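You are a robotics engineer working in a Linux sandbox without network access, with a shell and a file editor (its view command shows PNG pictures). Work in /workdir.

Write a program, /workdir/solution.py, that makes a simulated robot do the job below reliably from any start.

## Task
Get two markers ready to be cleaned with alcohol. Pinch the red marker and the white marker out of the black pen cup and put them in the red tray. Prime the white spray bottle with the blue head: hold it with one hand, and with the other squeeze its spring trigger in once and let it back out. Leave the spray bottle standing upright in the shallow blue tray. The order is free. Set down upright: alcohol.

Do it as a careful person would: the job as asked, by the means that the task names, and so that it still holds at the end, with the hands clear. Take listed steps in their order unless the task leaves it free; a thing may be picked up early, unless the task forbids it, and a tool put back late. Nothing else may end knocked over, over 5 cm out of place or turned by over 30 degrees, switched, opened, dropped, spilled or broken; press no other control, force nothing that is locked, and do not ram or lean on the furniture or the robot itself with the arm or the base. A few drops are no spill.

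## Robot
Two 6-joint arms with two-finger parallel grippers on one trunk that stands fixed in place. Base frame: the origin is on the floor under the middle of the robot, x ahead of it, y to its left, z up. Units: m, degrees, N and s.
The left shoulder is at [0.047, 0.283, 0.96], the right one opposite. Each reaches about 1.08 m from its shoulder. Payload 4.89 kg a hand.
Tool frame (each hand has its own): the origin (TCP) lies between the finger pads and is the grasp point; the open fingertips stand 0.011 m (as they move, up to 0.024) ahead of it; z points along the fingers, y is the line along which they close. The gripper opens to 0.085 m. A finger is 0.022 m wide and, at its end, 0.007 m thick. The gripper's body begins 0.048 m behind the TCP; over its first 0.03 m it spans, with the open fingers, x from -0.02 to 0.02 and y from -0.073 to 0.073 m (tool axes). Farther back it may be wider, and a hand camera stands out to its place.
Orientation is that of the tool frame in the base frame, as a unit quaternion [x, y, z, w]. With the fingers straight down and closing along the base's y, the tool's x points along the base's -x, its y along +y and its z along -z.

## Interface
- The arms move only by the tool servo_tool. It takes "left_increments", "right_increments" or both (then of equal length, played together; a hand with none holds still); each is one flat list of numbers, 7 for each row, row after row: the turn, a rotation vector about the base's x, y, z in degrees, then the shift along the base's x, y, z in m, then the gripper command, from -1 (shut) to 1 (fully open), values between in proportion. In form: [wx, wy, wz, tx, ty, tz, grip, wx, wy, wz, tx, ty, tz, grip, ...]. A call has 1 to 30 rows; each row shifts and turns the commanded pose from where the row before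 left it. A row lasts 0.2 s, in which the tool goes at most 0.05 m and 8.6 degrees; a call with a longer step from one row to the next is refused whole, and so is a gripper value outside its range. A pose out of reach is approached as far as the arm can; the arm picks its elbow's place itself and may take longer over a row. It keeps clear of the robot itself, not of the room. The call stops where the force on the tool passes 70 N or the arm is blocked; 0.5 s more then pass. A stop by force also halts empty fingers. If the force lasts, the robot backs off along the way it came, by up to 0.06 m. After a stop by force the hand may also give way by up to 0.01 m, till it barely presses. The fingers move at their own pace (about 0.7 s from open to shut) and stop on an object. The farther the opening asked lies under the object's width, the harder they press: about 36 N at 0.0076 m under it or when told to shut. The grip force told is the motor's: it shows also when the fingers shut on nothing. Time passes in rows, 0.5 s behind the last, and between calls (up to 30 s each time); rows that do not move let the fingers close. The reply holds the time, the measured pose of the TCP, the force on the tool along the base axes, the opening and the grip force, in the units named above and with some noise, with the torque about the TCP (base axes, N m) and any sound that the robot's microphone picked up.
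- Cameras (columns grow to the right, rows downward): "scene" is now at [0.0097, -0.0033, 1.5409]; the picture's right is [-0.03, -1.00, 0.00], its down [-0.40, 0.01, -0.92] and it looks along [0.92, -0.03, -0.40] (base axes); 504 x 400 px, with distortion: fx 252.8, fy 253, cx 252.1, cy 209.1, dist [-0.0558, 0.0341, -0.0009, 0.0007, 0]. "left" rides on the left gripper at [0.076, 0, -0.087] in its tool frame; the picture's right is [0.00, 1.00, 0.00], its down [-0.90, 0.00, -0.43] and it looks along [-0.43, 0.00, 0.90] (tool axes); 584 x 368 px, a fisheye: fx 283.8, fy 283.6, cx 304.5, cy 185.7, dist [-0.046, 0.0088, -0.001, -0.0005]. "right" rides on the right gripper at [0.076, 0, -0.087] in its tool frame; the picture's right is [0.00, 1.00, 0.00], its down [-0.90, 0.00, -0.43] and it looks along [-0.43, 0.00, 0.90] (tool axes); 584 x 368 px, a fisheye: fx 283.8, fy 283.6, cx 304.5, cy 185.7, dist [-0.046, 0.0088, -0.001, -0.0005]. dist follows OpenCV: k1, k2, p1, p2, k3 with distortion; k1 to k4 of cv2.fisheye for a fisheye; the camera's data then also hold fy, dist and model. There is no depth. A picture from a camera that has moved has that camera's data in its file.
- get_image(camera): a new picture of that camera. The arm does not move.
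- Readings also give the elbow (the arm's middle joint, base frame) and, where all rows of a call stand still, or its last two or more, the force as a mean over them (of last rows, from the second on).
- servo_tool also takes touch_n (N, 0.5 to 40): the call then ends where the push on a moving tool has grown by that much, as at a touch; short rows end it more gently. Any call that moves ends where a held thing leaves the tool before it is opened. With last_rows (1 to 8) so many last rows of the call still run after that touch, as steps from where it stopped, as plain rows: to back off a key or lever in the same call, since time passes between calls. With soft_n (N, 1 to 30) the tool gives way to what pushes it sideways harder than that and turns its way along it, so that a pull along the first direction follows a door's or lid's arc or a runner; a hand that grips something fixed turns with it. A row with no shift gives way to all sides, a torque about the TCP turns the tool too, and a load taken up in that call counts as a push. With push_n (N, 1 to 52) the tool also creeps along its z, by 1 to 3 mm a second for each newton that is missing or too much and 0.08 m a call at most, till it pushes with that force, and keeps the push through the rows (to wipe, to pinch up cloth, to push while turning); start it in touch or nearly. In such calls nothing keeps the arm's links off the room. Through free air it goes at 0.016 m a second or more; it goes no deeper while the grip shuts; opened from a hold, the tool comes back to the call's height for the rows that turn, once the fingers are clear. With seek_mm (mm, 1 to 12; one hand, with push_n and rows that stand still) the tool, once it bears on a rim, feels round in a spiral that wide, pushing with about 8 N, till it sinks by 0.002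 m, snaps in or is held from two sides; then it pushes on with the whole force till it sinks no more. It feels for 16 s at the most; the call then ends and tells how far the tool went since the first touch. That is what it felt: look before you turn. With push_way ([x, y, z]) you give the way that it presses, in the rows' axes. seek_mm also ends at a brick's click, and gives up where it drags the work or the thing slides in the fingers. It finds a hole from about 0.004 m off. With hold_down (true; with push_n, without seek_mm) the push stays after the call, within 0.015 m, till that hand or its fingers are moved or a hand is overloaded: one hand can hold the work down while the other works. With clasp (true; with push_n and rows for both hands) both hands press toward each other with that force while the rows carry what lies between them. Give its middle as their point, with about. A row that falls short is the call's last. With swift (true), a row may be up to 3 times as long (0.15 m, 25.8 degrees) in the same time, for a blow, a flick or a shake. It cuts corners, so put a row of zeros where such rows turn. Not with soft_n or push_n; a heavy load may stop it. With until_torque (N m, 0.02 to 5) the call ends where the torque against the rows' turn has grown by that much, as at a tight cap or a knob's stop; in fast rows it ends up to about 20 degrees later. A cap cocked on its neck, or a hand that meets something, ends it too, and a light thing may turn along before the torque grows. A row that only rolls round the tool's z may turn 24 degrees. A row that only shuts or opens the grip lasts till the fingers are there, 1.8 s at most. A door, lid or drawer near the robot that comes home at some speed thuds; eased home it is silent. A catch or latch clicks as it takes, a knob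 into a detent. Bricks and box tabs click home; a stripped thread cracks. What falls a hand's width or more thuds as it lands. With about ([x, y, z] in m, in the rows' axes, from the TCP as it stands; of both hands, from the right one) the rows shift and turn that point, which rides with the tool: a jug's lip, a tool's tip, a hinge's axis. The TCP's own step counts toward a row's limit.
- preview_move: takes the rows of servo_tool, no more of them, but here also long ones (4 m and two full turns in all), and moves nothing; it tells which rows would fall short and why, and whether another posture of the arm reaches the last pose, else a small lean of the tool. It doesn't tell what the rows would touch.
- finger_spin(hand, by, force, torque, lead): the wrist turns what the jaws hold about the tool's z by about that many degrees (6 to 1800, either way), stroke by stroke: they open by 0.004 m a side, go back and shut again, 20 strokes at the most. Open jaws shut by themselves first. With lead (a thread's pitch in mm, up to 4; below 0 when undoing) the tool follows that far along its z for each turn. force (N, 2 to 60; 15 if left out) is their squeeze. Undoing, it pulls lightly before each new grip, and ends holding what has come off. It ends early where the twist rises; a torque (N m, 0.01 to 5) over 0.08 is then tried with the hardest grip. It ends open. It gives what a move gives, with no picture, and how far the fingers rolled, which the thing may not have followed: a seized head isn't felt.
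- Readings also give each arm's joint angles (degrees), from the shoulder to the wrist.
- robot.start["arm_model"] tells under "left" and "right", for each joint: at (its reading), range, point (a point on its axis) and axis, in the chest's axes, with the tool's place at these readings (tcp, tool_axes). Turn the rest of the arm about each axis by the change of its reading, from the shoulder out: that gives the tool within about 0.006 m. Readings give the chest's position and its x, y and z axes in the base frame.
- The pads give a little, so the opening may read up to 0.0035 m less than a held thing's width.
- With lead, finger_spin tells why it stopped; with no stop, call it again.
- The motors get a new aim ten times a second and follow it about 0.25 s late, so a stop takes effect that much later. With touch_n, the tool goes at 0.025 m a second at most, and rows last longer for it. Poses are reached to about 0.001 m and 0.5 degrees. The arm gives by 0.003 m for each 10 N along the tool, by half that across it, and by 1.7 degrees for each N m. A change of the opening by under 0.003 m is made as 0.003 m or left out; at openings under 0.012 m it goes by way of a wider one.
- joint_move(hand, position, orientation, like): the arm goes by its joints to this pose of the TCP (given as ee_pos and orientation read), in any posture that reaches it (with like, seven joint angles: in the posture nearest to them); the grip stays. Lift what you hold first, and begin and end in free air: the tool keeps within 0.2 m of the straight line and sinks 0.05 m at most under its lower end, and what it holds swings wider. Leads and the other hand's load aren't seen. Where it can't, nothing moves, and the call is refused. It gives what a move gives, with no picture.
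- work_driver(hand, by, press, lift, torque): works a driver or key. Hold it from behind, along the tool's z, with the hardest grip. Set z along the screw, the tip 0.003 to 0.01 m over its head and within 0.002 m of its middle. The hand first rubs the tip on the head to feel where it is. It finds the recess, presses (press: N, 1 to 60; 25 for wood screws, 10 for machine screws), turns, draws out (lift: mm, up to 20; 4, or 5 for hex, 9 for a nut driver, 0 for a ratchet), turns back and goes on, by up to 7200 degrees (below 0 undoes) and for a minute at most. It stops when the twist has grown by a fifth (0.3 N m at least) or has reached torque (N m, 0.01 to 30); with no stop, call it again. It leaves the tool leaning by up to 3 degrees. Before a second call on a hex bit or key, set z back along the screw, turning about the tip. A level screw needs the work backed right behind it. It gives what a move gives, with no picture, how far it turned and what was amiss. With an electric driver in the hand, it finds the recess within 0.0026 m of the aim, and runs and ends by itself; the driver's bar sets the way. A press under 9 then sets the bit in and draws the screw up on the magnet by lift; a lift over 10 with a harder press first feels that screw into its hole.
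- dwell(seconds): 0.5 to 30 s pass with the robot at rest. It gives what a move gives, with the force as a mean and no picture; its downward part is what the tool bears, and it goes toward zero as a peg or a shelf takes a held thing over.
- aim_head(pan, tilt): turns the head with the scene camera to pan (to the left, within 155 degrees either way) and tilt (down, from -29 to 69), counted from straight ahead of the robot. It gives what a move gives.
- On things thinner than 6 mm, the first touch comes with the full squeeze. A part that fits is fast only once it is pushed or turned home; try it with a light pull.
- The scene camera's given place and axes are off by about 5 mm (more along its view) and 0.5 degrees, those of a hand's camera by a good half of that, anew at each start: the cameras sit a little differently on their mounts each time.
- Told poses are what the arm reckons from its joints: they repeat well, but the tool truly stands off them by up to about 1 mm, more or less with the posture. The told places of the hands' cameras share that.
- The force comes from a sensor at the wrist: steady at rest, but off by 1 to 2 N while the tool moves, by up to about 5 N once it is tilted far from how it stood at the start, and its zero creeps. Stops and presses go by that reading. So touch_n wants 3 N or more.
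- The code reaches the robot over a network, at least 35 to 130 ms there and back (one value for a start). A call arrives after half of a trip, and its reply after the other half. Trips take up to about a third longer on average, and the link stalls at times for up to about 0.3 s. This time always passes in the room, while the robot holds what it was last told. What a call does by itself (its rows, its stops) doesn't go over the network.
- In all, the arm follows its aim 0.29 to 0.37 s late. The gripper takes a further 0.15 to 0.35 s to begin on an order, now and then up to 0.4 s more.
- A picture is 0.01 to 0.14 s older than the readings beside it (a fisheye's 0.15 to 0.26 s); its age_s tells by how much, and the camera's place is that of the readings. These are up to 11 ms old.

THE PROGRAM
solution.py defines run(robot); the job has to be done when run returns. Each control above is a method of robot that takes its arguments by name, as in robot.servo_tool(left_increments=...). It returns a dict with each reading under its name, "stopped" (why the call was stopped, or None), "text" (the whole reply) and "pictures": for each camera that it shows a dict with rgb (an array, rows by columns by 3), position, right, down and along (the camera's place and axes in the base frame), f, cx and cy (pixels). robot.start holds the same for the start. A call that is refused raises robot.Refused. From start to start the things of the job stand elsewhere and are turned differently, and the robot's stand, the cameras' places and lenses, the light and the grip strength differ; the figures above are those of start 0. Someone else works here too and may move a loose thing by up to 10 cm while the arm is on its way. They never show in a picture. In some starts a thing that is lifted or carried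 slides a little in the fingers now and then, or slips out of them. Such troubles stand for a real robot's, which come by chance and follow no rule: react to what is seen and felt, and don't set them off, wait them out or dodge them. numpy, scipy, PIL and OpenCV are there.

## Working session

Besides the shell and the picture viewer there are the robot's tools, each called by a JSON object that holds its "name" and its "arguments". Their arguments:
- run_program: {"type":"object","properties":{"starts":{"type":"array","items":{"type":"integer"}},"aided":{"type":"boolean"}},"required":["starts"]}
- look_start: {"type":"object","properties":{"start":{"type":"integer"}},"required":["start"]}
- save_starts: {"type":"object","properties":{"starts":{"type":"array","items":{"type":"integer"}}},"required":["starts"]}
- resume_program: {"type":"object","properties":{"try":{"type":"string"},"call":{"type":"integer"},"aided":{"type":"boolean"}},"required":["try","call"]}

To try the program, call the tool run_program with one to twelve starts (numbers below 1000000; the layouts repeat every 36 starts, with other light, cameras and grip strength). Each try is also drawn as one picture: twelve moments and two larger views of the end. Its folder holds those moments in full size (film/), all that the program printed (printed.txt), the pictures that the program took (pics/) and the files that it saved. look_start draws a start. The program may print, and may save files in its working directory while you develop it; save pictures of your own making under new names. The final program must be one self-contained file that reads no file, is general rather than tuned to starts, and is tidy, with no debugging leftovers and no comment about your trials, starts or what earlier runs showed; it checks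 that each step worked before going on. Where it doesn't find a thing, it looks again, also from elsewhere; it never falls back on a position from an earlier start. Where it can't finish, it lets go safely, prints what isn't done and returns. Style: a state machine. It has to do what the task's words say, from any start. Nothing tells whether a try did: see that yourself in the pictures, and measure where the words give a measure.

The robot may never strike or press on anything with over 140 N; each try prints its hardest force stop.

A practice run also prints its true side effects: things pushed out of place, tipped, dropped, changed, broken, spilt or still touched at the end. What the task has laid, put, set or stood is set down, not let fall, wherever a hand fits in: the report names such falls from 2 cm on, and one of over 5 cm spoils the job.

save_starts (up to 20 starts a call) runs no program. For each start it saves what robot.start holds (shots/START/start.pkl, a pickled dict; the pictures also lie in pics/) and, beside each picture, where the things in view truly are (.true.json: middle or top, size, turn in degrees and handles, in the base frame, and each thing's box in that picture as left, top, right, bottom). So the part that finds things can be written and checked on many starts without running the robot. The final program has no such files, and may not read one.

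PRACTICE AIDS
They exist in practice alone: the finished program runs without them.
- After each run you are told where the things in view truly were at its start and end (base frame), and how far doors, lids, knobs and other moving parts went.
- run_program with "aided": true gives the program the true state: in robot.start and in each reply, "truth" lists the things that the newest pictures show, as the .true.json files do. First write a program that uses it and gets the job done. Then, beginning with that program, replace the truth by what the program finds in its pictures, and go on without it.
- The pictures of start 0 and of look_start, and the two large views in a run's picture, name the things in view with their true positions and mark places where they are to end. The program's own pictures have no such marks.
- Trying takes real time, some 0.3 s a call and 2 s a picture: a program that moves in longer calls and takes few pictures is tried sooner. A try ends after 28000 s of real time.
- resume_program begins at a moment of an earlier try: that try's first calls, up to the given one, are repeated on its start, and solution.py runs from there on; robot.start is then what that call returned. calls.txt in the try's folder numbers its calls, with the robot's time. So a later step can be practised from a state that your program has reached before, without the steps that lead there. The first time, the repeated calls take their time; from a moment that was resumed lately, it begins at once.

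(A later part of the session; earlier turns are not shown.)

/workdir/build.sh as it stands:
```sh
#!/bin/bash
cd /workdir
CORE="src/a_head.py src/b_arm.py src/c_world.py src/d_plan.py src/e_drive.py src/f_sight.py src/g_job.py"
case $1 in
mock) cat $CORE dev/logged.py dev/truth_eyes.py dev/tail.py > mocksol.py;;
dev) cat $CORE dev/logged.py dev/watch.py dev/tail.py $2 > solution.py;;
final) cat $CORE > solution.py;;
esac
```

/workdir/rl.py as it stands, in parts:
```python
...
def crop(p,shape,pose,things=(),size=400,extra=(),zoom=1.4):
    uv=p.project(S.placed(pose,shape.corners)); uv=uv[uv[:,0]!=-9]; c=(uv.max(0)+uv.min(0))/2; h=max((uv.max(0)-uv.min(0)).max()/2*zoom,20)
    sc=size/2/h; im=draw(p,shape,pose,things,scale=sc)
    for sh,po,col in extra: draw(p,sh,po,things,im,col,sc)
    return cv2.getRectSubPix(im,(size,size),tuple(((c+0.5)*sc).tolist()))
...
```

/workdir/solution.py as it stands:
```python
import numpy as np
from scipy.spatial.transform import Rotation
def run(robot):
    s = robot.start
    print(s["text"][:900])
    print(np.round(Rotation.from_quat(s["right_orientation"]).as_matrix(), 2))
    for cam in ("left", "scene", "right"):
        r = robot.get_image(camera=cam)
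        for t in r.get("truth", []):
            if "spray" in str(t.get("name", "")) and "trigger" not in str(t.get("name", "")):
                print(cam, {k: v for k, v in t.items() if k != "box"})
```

{"name": "resume_program", "arguments": {"try": "058_start232", "call": 178, "aided": true}}

```text
start 232: the program ran to its end; ended at 531 s after 3 calls; force stops 0; side effects: solvent tipped; solvent was dropped, not set down; picture: runs/060_start232/film.png
truly, at the start (base frame, m): alcohol sprayer middle [0.683, 0.094, 1.156], turned -23.0 degrees; alcohol sprayer trigger middle [0.656, 0.105, 1.217], turned to -0.0 degrees (shut 0.0, open 20.0); marker pen middle [0.824, 0.18, 1.129], turned 0.0 degrees; red tray middle [0.671, 0.449, 1.067], turned -78.0 degrees; marker pen middle [0.803, 0.192, 1.129], turned 0.0 degrees
truly, at the end (base frame, m): alcohol sprayer middle [0.805, -0.106, 1.096], turned 8.0 degrees; alcohol sprayer trigger middle [0.864, -0.098, 1.128], turned to -0.0 degrees (shut 0.0, open 20.0); drip tray top [0.851, -0.426, 1.054], turned -31.0 degrees; marker pen middle [0.686, 0.45, 1.061], turned -35.0 degrees; red tray middle [0.671, 0.449, 1.067], turned -78.0 degrees; marker pen middle [0.65, 0.446, 1.061], turned -170.0 degrees; wet resin figure middle [0.8, -0.395, 1.08], turned 149.0 degrees; drip tray middle [0.851, -0.426, 1.062], turned -31.0 degrees; wet resin figure middle [0.885, -0.447, 1.08], turned 149.0 degrees; pen cup middle [0.81, 0.18, 1.097], turned 0.0 degrees; tape roll middle [1.0, 0.15, 1.062], turned 0.0 degrees
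truly, parts that move: alcohol sprayer trigger turns from 0 (shut) to 20 (open) degrees: -0 at the start, -0 to -0 on the way, -0 at the end
t: 530.6
left_ee_pos: [0.3372, 0.3552, 1.4575]
left_orientation: [-0.129, 0.992, -0.001, 0.003]
left_wrist_force: [0.7, 0.0, -0.4]
left_moment: [-0.02, 0.08, 0.03]
left_grip_width: 0.0849
left_grip_force: 0.1
left_joint angles: [-15.1, -10.3, 0.0, 45.3, 35.4, 89.9, -0.3]
left_elbow: [-0.0108, 0.394, 1.3781]
right_ee_pos: [0.758, -0.1506, 1.1771]
right_orientation: [-0.108, 0.92, 0.194, 0.322]
right_wrist_force: [-1.2, 0.6, -0.2]
right_moment: [-0.07, -0.15, -0.21]
right_grip_width: 0.0312
right_grip_force: 1.1
right_joint angles: [3.2, 15.2, 0.0, 86.8, 140.7, 66.7, -1.9]
right_elbow: [0.1709, -0.4071, 1.3699]
right joints allow a turn about the tool's z of: [170.0, -170.0]
chest position: [0.0001, -0.0001, 0.9599]
chest axes: [[1.0, 0.0, 0.0], [0.0, 1.0, -0.0001], [0.0, 0.0001, 1.0]]
head pan, tilt: [3.2, 35.0]
stopped in row 7 (right hand): the held thing left the tool; the commanded po
[[-0.77 -0.32  0.55]
 [-0.07  0.9   0.43]
 [-0.63  0.29 -0.72]]
left {'name': 'alcohol sprayer', 'centre': [0.805, -0.106, 1.096], 'size': [0.098, 0.05, 0.212], 'yaw': 8.0, 'tilt': 88, 'foot_top_z': [1.043, 1.149]}
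scene {'name': 'alcohol sprayer', 'centre': [0.805, -0.106, 1.096], 'size': [0.098, 0.05, 0.212], 'yaw': 8.0, 'tilt': 88, 'foot_top_z': [1.043, 1.149]}
right {'name': 'alcohol sprayer', 'centre': [0.805, -0.106, 1.096], 'size': [0.098, 0.05, 0.212], 'yaw': 8.0, 'tilt': 88, 'foot_top_z': [1.043, 1.149]}
```

{"name": "resume_program", "arguments": {"try": "058_start232", "call": 202, "aided": true}}

```text
start 232: the program ran to its end; ended at 617 s after 3 calls; force stops 0; side effects: solvent tipped; picture: runs/061_start232/film.png
truly, at the start (base frame, m): alcohol sprayer middle [0.683, 0.094, 1.156], turned -23.0 degrees; alcohol sprayer trigger middle [0.656, 0.105, 1.217], turned to -0.0 degrees (shut 0.0, open 20.0); marker pen middle [0.824, 0.18, 1.129], turned 0.0 degrees; red tray middle [0.671, 0.449, 1.067], turned -78.0 degrees; marker pen middle [0.803, 0.192, 1.129], turned 0.0 degrees
truly, at the end (base frame, m): alcohol sprayer middle [0.802, -0.137, 1.096], turned 8.0 degrees; alcohol sprayer trigger middle [0.861, -0.128, 1.128], turned to -0.0 degrees (shut 0.0, open 20.0); drip tray top [0.851, -0.426, 1.054], turned -31.0 degrees; marker pen middle [0.686, 0.45, 1.061], turned -35.0 degrees; red tray middle [0.671, 0.449, 1.067], turned -78.0 degrees; marker pen middle [0.65, 0.446, 1.061], turned -170.0 degrees; wet resin figure middle [0.8, -0.395, 1.08], turned 149.0 degrees; drip tray middle [0.851, -0.426, 1.062], turned -31.0 degrees; wet resin figure middle [0.885, -0.447, 1.08], turned 149.0 degrees; pen cup middle [0.81, 0.18, 1.097], turned 0.0 degrees
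truly, parts that move: alcohol sprayer trigger turns from 0 (shut) to 20 (open) degrees: -0 at the start, -0 to -0 on the way, -0 at the end
t: 617.2
left_ee_pos: [0.3373, 0.3557, 1.4575]
left_orientation: [-0.129, 0.992, -0.001, -0.001]
left_wrist_force: [0.8, -1.0, -0.4]
left_moment: [0.15, 0.1, 0.02]
left_grip_width: 0.0849
left_grip_force: 0.1
left_joint angles: [-15.1, -9.9, 0.0, 44.9, 34.9, 89.9, -0.3]
left_elbow: [-0.0088, 0.394, 1.3791]
right_ee_pos: [0.7238, -0.1862, 1.1896]
right_orientation: [-0.066, 0.994, 0.008, 0.089]
right_wrist_force: [-0.1, -0.1, -0.1]
right_moment: [0.06, -0.03, 0.01]
right_grip_width: 0.0273
right_grip_force: 1.1
right_joint angles: [8.4, 22.3, 0.0, 59.4, 92.0, 89.9, 0.7]
right_elbow: [0.2179, -0.3901, 1.3529]
right joints allow a turn about the tool's z of: [170.0, -170.0]
chest position: [0.0001, -0.0001, 0.9599]
chest axes: [[1.0, 0.0001, 0.0], [-0.0001, 1.0, 0.0], [0.0, 0.0, 1.0]]
head pan, tilt: [3.2, 35.0]
stopped in row 7 (right hand): the held thing left the tool; the commanded pose
[[-0.98 -0.13  0.18]
 [-0.13  0.99  0.03]
 [-0.18  0.   -0.98]]
left {'name': 'alcohol sprayer', 'centre': [0.802, -0.137, 1.096], 'size': [0.098, 0.05, 0.212], 'yaw': 8.0, 'tilt': 88, 'foot_top_z': [1.043, 1.149]}
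scene {'name': 'alcohol sprayer', 'centre': [0.802, -0.137, 1.096], 'size': [0.098, 0.05, 0.212], 'yaw': 8.0, 'tilt': 88, 'foot_top_z': [1.043, 1.149]}
right {'name': 'alcohol sprayer', 'centre': [0.802, -0.137, 1.096], 'size': [0.098, 0.05, 0.212], 'yaw': 8.0, 'tilt': 88, 'foot_top_z': [1.043, 1.149]}
```

```bash
cd /workdir && ./build.sh final && cmp solution.py final_v12.py && echo restored
```

```text
restored
```

{"name": "run_program", "arguments": {"starts": [216,217,218,219,220,221,222,223,224,225,226,227]}}

```text
start 216: the program ran to its end; ended at 467 s after 157 calls; force stops 0; side effects: none; picture: runs/062_start216/film.png
truly, at the start (base frame, m): alcohol sprayer middle [0.686, 0.008, 1.156], turned 61.0 degrees; alcohol sprayer trigger middle [0.672, -0.018, 1.217], turned to -0.0 degrees (shut 0.0, open 20.0); drip tray top [0.688, -0.376, 1.054], turned -63.0 degrees; marker pen middle [0.824, 0.13, 1.129], turned 0.0 degrees; red tray middle [0.914, 0.451, 1.067], turned 163.0 degrees; marker pen middle [0.803, 0.142, 1.129], turned 0.0 degrees; wet resin figure middle [0.661, -0.322, 1.08], turned 117.0 degrees; pen cup middle [0.81, 0.13, 1.097], turned 0.0 degrees
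truly, at the end (base frame, m): alcohol sprayer middle [0.681, -0.37, 1.16], turned 19.0 degrees; alcohol sprayer trigger middle [0.653, -0.379, 1.221], turned to -0.0 degrees (shut 0.0, open 20.0); drip tray top [0.688, -0.376, 1.054], turned -63.0 degrees; marker pen middle [0.918, 0.466, 1.061], turned 74.0 degrees; red tray middle [0.914, 0.451, 1.067], turned 163.0 degrees; marker pen middle [0.909, 0.431, 1.061], turned -108.0 degrees
truly, parts that move: alcohol sprayer trigger turns from 0 (shut) to 20 (open) degrees: -0 at the start, -0 to 20 on the way, -0 at the end
Both markers lie in the red tray, and the primed spray bottle stands in the blue tray.

start 217: the program ran to its end; ended at 450 s after 153 calls; force stops 0; side effects: none; picture: runs/062_start217/film.png
truly, at the start (base frame, m): alcohol sprayer middle [0.926, -0.051, 1.156], turned 44.0 degrees; alcohol sprayer trigger middle [0.905, -0.072, 1.217], turned to -0.0 degrees (shut 0.0, open 20.0); drip tray top [0.695, -0.234, 1.054], turned 47.0 degrees; marker pen middle [0.824, 0.08, 1.129], turned 0.0 degrees; red tray middle [0.855, 0.287, 1.067], turned 155.0 degrees; marker pen middle [0.803, 0.092, 1.129], turned 0.0 degrees; wet resin figure middle [0.654, -0.278, 1.08], turned -133.0 degrees; drip tray middle [0.695, -0.234, 1.062], turned 47.0 degrees; wet resin figure middle [0.722, -0.205, 1.08], turned -133.0 degrees
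truly, at the end (base frame, m): alcohol sprayer middle [0.665, -0.229, 1.16], turned -28.0 degrees; alcohol sprayer trigger middle [0.639, -0.215, 1.221], turned to -0.0 degrees (shut 0.0, open 20.0); drip tray top [0.695, -0.234, 1.054], turned 47.0 degrees; marker pen middle [0.846, 0.272, 1.061], turned 67.0 degrees; red tray middle [0.855, 0.287, 1.067], turned 155.0 degrees; marker pen middle [0.863, 0.31, 1.061], turned -116.0 degrees
truly, parts that move: alcohol sprayer trigger turns from 0 (shut) to 20 (open) degrees: -0 at the start, -0 to 20 on the way, -0 at the end
Both markers lie in the red tray, and the primed spray bottle stands in the blue tray.

start 218: the program ran to its end; ended at 553 s after 178 calls; force stops 0; side effects: none; picture: runs/062_start218/film.png
truly, at the start (base frame, m): alcohol sprayer middle [0.904, 0.023, 1.156], turned 115.0 degrees; alcohol sprayer trigger middle [0.917, -0.004, 1.217], turned to -0.0 degrees (shut 0.0, open 20.0); drip tray top [0.717, -0.282, 1.054], turned 128.0 degrees; marker pen middle [0.824, 0.18, 1.129], turned 0.0 degrees; red tray middle [0.634, 0.419, 1.067], turned -145.0 degrees; marker pen middle [0.803, 0.192, 1.129], turned 0.0 degrees; wet resin figure middle [0.693, -0.25, 1.08], turned -52.0 degrees
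truly, at the end (base frame, m): alcohol sprayer middle [0.732, -0.285, 1.16], turned -150.0 degrees; alcohol sprayer trigger middle [0.758, -0.27, 1.221], turned to -0.0 degrees (shut 0.0, open 20.0); drip tray top [0.717, -0.282, 1.054], turned 128.0 degrees; marker pen middle [0.647, 0.403, 1.061], turned -53.0 degrees; red tray middle [0.634, 0.419, 1.067], turned -145.0 degrees; marker pen middle [0.623, 0.436, 1.061], turned 124.0 degrees
truly, parts that move: alcohol sprayer trigger turns from 0 (shut) to 20 (open) degrees: -0 at the start, -0 to 20 on the way, -0 at the end
Both markers lie in the red tray, and the primed spray bottle stands in the blue tray.

start 219: the program ran to its end; ended at 645 s after 231 calls; force stops 0; side effects: none; picture: runs/062_start219/film.png
truly, at the start (base frame, m): alcohol sprayer middle [0.88, -0.111, 1.156], turned 176.0 degrees; drip tray top [0.812, -0.486, 1.054], turned 149.0 degrees; marker pen middle [0.824, 0.13, 1.129], turned 0.0 degrees; red tray middle [0.62, 0.381, 1.067], turned -136.0 degrees; marker pen middle [0.803, 0.142, 1.129], turned 0.0 degrees
truly, at the end (base frame, m): alcohol sprayer middle [0.825, -0.489, 1.16], turned -135.0 degrees; alcohol sprayer trigger middle [0.846, -0.467, 1.221], turned to -0.0 degrees (shut 0.0, open 20.0); drip tray top [0.812, -0.486, 1.054], turned 149.0 degrees; marker pen middle [0.604, 0.395, 1.061], turned 138.0 degrees; red tray middle [0.62, 0.381, 1.067], turned -136.0 degrees; marker pen middle [0.632, 0.368, 1.061], turned -46.0 degrees
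truly, parts that move: alcohol sprayer trigger turns from 0 (shut) to 20 (open) degrees: -0 at the start, -0 to 20 on the way, -0 at the end
STAND_BOTTLE: the spray bottle touched something above the floor of the blue tray
Both markers lie in the red tray, and the primed spray bottle stands in the blue tray.

start 220: the program ran to its end; ended at 521 s after 174 calls; force stops 0; side effects: none; picture: runs/062_start220/film.png
truly, at the start (base frame, m): alcohol sprayer middle [0.97, 0.206, 1.156], turned -82.0 degrees; alcohol sprayer trigger middle [0.966, 0.236, 1.217], turned to -0.0 degrees (shut 0.0, open 20.0); drip tray top [0.995, -0.253, 1.054], turned 67.0 degrees; marker pen middle [0.874, 0.18, 1.129], turned 0.0 degrees; red tray middle [0.796, 0.39, 1.067], turned -170.0 degrees; marker pen middle [0.853, 0.192, 1.129], turned 0.0 degrees
truly, at the end (base frame, m): alcohol sprayer middle [0.979, -0.259, 1.16], turned -15.0 degrees; alcohol sprayer trigger middle [0.95, -0.251, 1.221], turned to -0.0 degrees (shut 0.0, open 20.0); drip tray top [0.995, -0.253, 1.054], turned 67.0 degrees; marker pen middle [0.8, 0.37, 1.061], turned -81.0 degrees; red tray middle [0.796, 0.39, 1.067], turned -170.0 degrees; marker pen middle [0.795, 0.406, 1.061], turned -82.0 degrees
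truly, parts that move: alcohol sprayer trigger turns from 0 (shut) to 20 (open) degrees: -0 at the start, -0 to 20 on the way, -0 at the end
Both markers lie in the red tray, and the primed spray bottle stands in the blue tray.

start 221: the program ran to its end; ended at 611 s after 208 calls; force stops 0; side effects: none; picture: runs/062_start221/film.png
truly, at the start (base frame, m): alcohol sprayer middle [0.989, 0.047, 1.156], turned 1.0 degrees; alcohol sprayer trigger middle [0.959, 0.046, 1.217], turned to -0.0 degrees (shut 0.0, open 20.0); drip tray top [0.781, -0.42, 1.054], turned -19.0 degrees; marker pen middle [0.774, 0.18, 1.129], turned 0.0 degrees; red tray middle [0.736, 0.387, 1.067], turned 154.0 degrees; marker pen middle [0.753, 0.192, 1.129], turned 0.0 degrees
truly, at the end (base frame, m): alcohol sprayer middle [0.767, -0.426, 1.16], turned 70.0 degrees; alcohol sprayer trigger middle [0.757, -0.454, 1.221], turned to -0.0 degrees (shut 0.0, open 20.0); drip tray top [0.781, -0.42, 1.054], turned -20.0 degrees; marker pen middle [0.745, 0.408, 1.061], turned -117.0 degrees; red tray middle [0.736, 0.387, 1.067], turned 154.0 degrees; marker pen middle [0.726, 0.366, 1.061], turned -117.0 degrees
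truly, parts that move: alcohol sprayer trigger turns from 0 (shut) to 20 (open) degrees: -0 at the start, -0 to 20 on the way, -0 at the end
Both markers lie in the red tray, and the primed spray bottle stands in the blue tray.

start 222: the program ran to its end; ended at 520 s after 181 calls; force stops 0; side effects: none; picture: runs/062_start222/film.png
truly, at the start (base frame, m): alcohol sprayer middle [0.79, -0.043, 1.156], turned -65.0 degrees; alcohol sprayer trigger middle [0.778, -0.015, 1.217], turned to -0.0 degrees (shut 0.0, open 20.0); drip tray top [0.692, -0.22, 1.054], turned -17.0 degrees; marker pen middle [0.774, 0.18, 1.129], turned 0.0 degrees; red tray middle [0.572, 0.371, 1.067], turned 8.0 degrees; marker pen middle [0.753, 0.192, 1.129], turned 0.0 degrees; wet resin figure middle [0.635, -0.202, 1.08], turned 163.0 degrees; drip tray middle [0.692, -0.22, 1.062], turned -17.0 degrees; pen cup middle [0.76, 0.18, 1.097], turned 0.0 degrees; wet resin figure middle [0.73, -0.232, 1.08], turned 163.0 degrees
truly, at the end (base frame, m): alcohol sprayer middle [0.676, -0.227, 1.16], turned -129.0 degrees; alcohol sprayer trigger middle [0.695, -0.204, 1.221], turned to -0.0 degrees (shut 0.0, open 20.0); drip tray top [0.692, -0.22, 1.054], turned -17.0 degrees; marker pen middle [0.573, 0.355, 1.061], turned -82.0 degrees; red tray middle [0.572, 0.371, 1.067], turned 8.0 degrees; marker pen middle [0.57, 0.388, 1.061], turned 96.0 degrees
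truly, parts that move: alcohol sprayer trigger turns from 0 (shut) to 20 (open) degrees: -0 at the start, -0 to 20 on the way, -0 at the end
Both markers lie in the red tray, and the primed spray bottle stands in the blue tray.

start 223: the program ran to its end; ended at 524 s after 177 calls; force stops 0; side effects: none; picture: runs/062_start223/film.png
truly, at the start (base frame, m): alcohol sprayer middle [0.89, -0.069, 1.156], turned 74.0 degrees; alcohol sprayer trigger middle [0.882, -0.098, 1.217], turned to -0.0 degrees (shut 0.0, open 20.0); marker pen middle [0.774, 0.13, 1.129], turned 0.0 degrees; red tray middle [0.687, 0.404, 1.067], turned -30.0 degrees; marker pen middle [0.753, 0.142, 1.129], turned 0.0 degrees; pen cup middle [0.76, 0.13, 1.097], turned 0.0 degrees
truly, at the end (base frame, m): alcohol sprayer middle [0.951, -0.291, 1.16], turned 33.0 degrees; alcohol sprayer trigger middle [0.926, -0.307, 1.221], turned to -0.0 degrees (shut 0.0, open 20.0); drip tray top [0.95, -0.278, 1.054], turned 125.0 degrees; marker pen middle [0.692, 0.42, 1.061], turned -122.0 degrees; red tray middle [0.687, 0.404, 1.067], turned -30.0 degrees; marker pen middle [0.673, 0.385, 1.061], turned -122.0 degrees
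truly, parts that move: alcohol sprayer trigger turns from 0 (shut) to 20 (open) degrees: -0 at the start, -0 to 20 on the way, -0 at the end
Both markers lie in the red tray, and the primed spray bottle stands in the blue tray.

start 224: the program ran to its end; ended at 429 s after 147 calls; force stops 0; side effects: none; picture: runs/062_start224/film.png
truly, at the start (base frame, m): alcohol sprayer middle [0.809, -0.085, 1.156], turned 62.0 degrees; alcohol sprayer trigger middle [0.795, -0.112, 1.217], turned to -0.0 degrees (shut 0.0, open 20.0); drip tray top [0.701, -0.292, 1.054], turned -80.0 degrees; marker pen middle [0.874, 0.13, 1.129], turned 0.0 degrees; red tray middle [0.735, 0.447, 1.067], turned 66.0 degrees; marker pen middle [0.853, 0.142, 1.129], turned 0.0 degrees
truly, at the end (base frame, m): alcohol sprayer middle [0.692, -0.286, 1.16], turned 9.0 degrees; alcohol sprayer trigger middle [0.663, -0.29, 1.221], turned to -0.0 degrees (shut 0.0, open 20.0); drip tray top [0.701, -0.292, 1.054], turned -80.0 degrees; marker pen middle [0.719, 0.452, 1.061], turned -26.0 degrees; red tray middle [0.735, 0.447, 1.067], turned 66.0 degrees; marker pen middle [0.755, 0.436, 1.061], turned -25.0 degrees
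truly, parts that move: alcohol sprayer trigger turns from 0 (shut) to 20 (open) degrees: -0 at the start, -0 to 20 on the way, -0 at the end
Both markers lie in the red tray, and the primed spray bottle stands in the blue tray.

start 225: the program ran to its end; ended at 560 s after 184 calls; force stops 0; side effects: none; picture: runs/062_start225/film.png
truly, at the start (base frame, m): alcohol sprayer middle [0.618, 0.014, 1.156], turned -162.0 degrees; drip tray top [0.752, -0.476, 1.054], turned -17.0 degrees; marker pen middle [0.774, 0.13, 1.129], turned 0.0 degrees; red tray middle [0.844, 0.491, 1.067], turned 43.0 degrees; marker pen middle [0.753, 0.142, 1.129], turned 0.0 degrees
truly, at the end (base frame, m): alcohol sprayer middle [0.748, -0.465, 1.16], turned -113.0 degrees; alcohol sprayer trigger middle [0.76, -0.438, 1.221], turned to -0.0 degrees (shut 0.0, open 20.0); drip tray top [0.752, -0.476, 1.054], turned -17.0 degrees; marker pen middle [0.83, 0.506, 1.061], turned 135.0 degrees; red tray middle [0.844, 0.491, 1.067], turned 43.0 degrees; marker pen middle [0.855, 0.479, 1.061], turned -48.0 degrees
truly, parts that move: alcohol sprayer trigger turns from 0 (shut) to 20 (open) degrees: -0 at the start, -0 to 20 on the way, -0 at the end
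Both markers lie in the red tray, and the primed spray bottle stands in the blue tray.

start 226: the program ran to its end; ended at 631 s after 218 calls; force stops 0; side effects: none; picture: runs/062_start226/film.png
truly, at the start (base frame, m): alcohol sprayer middle [1.003, -0.151, 1.156], turned 175.0 degrees; drip tray top [0.822, -0.161, 1.054], turned -95.0 degrees; marker pen middle [0.824, 0.13, 1.129], turned 0.0 degrees; red tray middle [0.603, 0.321, 1.067], turned -60.0 degrees; marker pen middle [0.803, 0.142, 1.129], turned 0.0 degrees
truly, at the end (base frame, m): alcohol sprayer middle [0.834, -0.155, 1.16], turned 169.0 degrees; alcohol sprayer trigger middle [0.863, -0.161, 1.221], turned to -0.0 degrees (shut 0.0, open 20.0); drip tray top [0.822, -0.161, 1.054], turned -95.0 degrees; marker pen middle [0.583, 0.309, 1.061], turned 35.0 degrees; red tray middle [0.603, 0.321, 1.067], turned -61.0 degrees; marker pen middle [0.617, 0.326, 1.061], turned 30.0 degrees
truly, parts that move: alcohol sprayer trigger turns from 0 (shut) to 20 (open) degrees: -0 at the start, -0 to 20 on the way, -0 at the end
Both markers lie in the red tray, and the primed spray bottle stands in the blue tray.

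start 227: the program ran to its end; ended at 539 s after 179 calls; force stops 0; side effects: none; picture: runs/062_start227/film.png
truly, at the start (base frame, m): alcohol sprayer middle [0.909, 0.225, 1.156], turned -102.0 degrees; alcohol sprayer trigger middle [0.915, 0.254, 1.217], turned to -0.0 degrees (shut 0.0, open 20.0); drip tray top [0.725, -0.295, 1.054], turned -160.0 degrees; marker pen middle [0.824, 0.18, 1.129], turned 0.0 degrees; red tray middle [0.709, 0.376, 1.067], turned -128.0 degrees; marker pen middle [0.803, 0.192, 1.129], turned 0.0 degrees; wet resin figure middle [0.687, -0.309, 1.08], turned 20.0 degrees
truly, at the end (base frame, m): alcohol sprayer middle [0.737, -0.299, 1.16], turned 118.0 degrees; alcohol sprayer trigger middle [0.751, -0.325, 1.221], turned to -0.0 degrees (shut 0.0, open 20.0); drip tray top [0.725, -0.295, 1.054], turned -160.0 degrees; marker pen middle [0.699, 0.387, 1.061], turned 140.0 degrees; red tray middle [0.709, 0.376, 1.067], turned -128.0 degrees; marker pen middle [0.726, 0.363, 1.061], turned -39.0 degrees
truly, parts that move: alcohol sprayer trigger turns from 0 (shut) to 20 (open) degrees: -0 at the start, -0 to 20 on the way, -0 at the end
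Both markers lie in the red tray, and the primed spray bottle stands in the blue tray.
```

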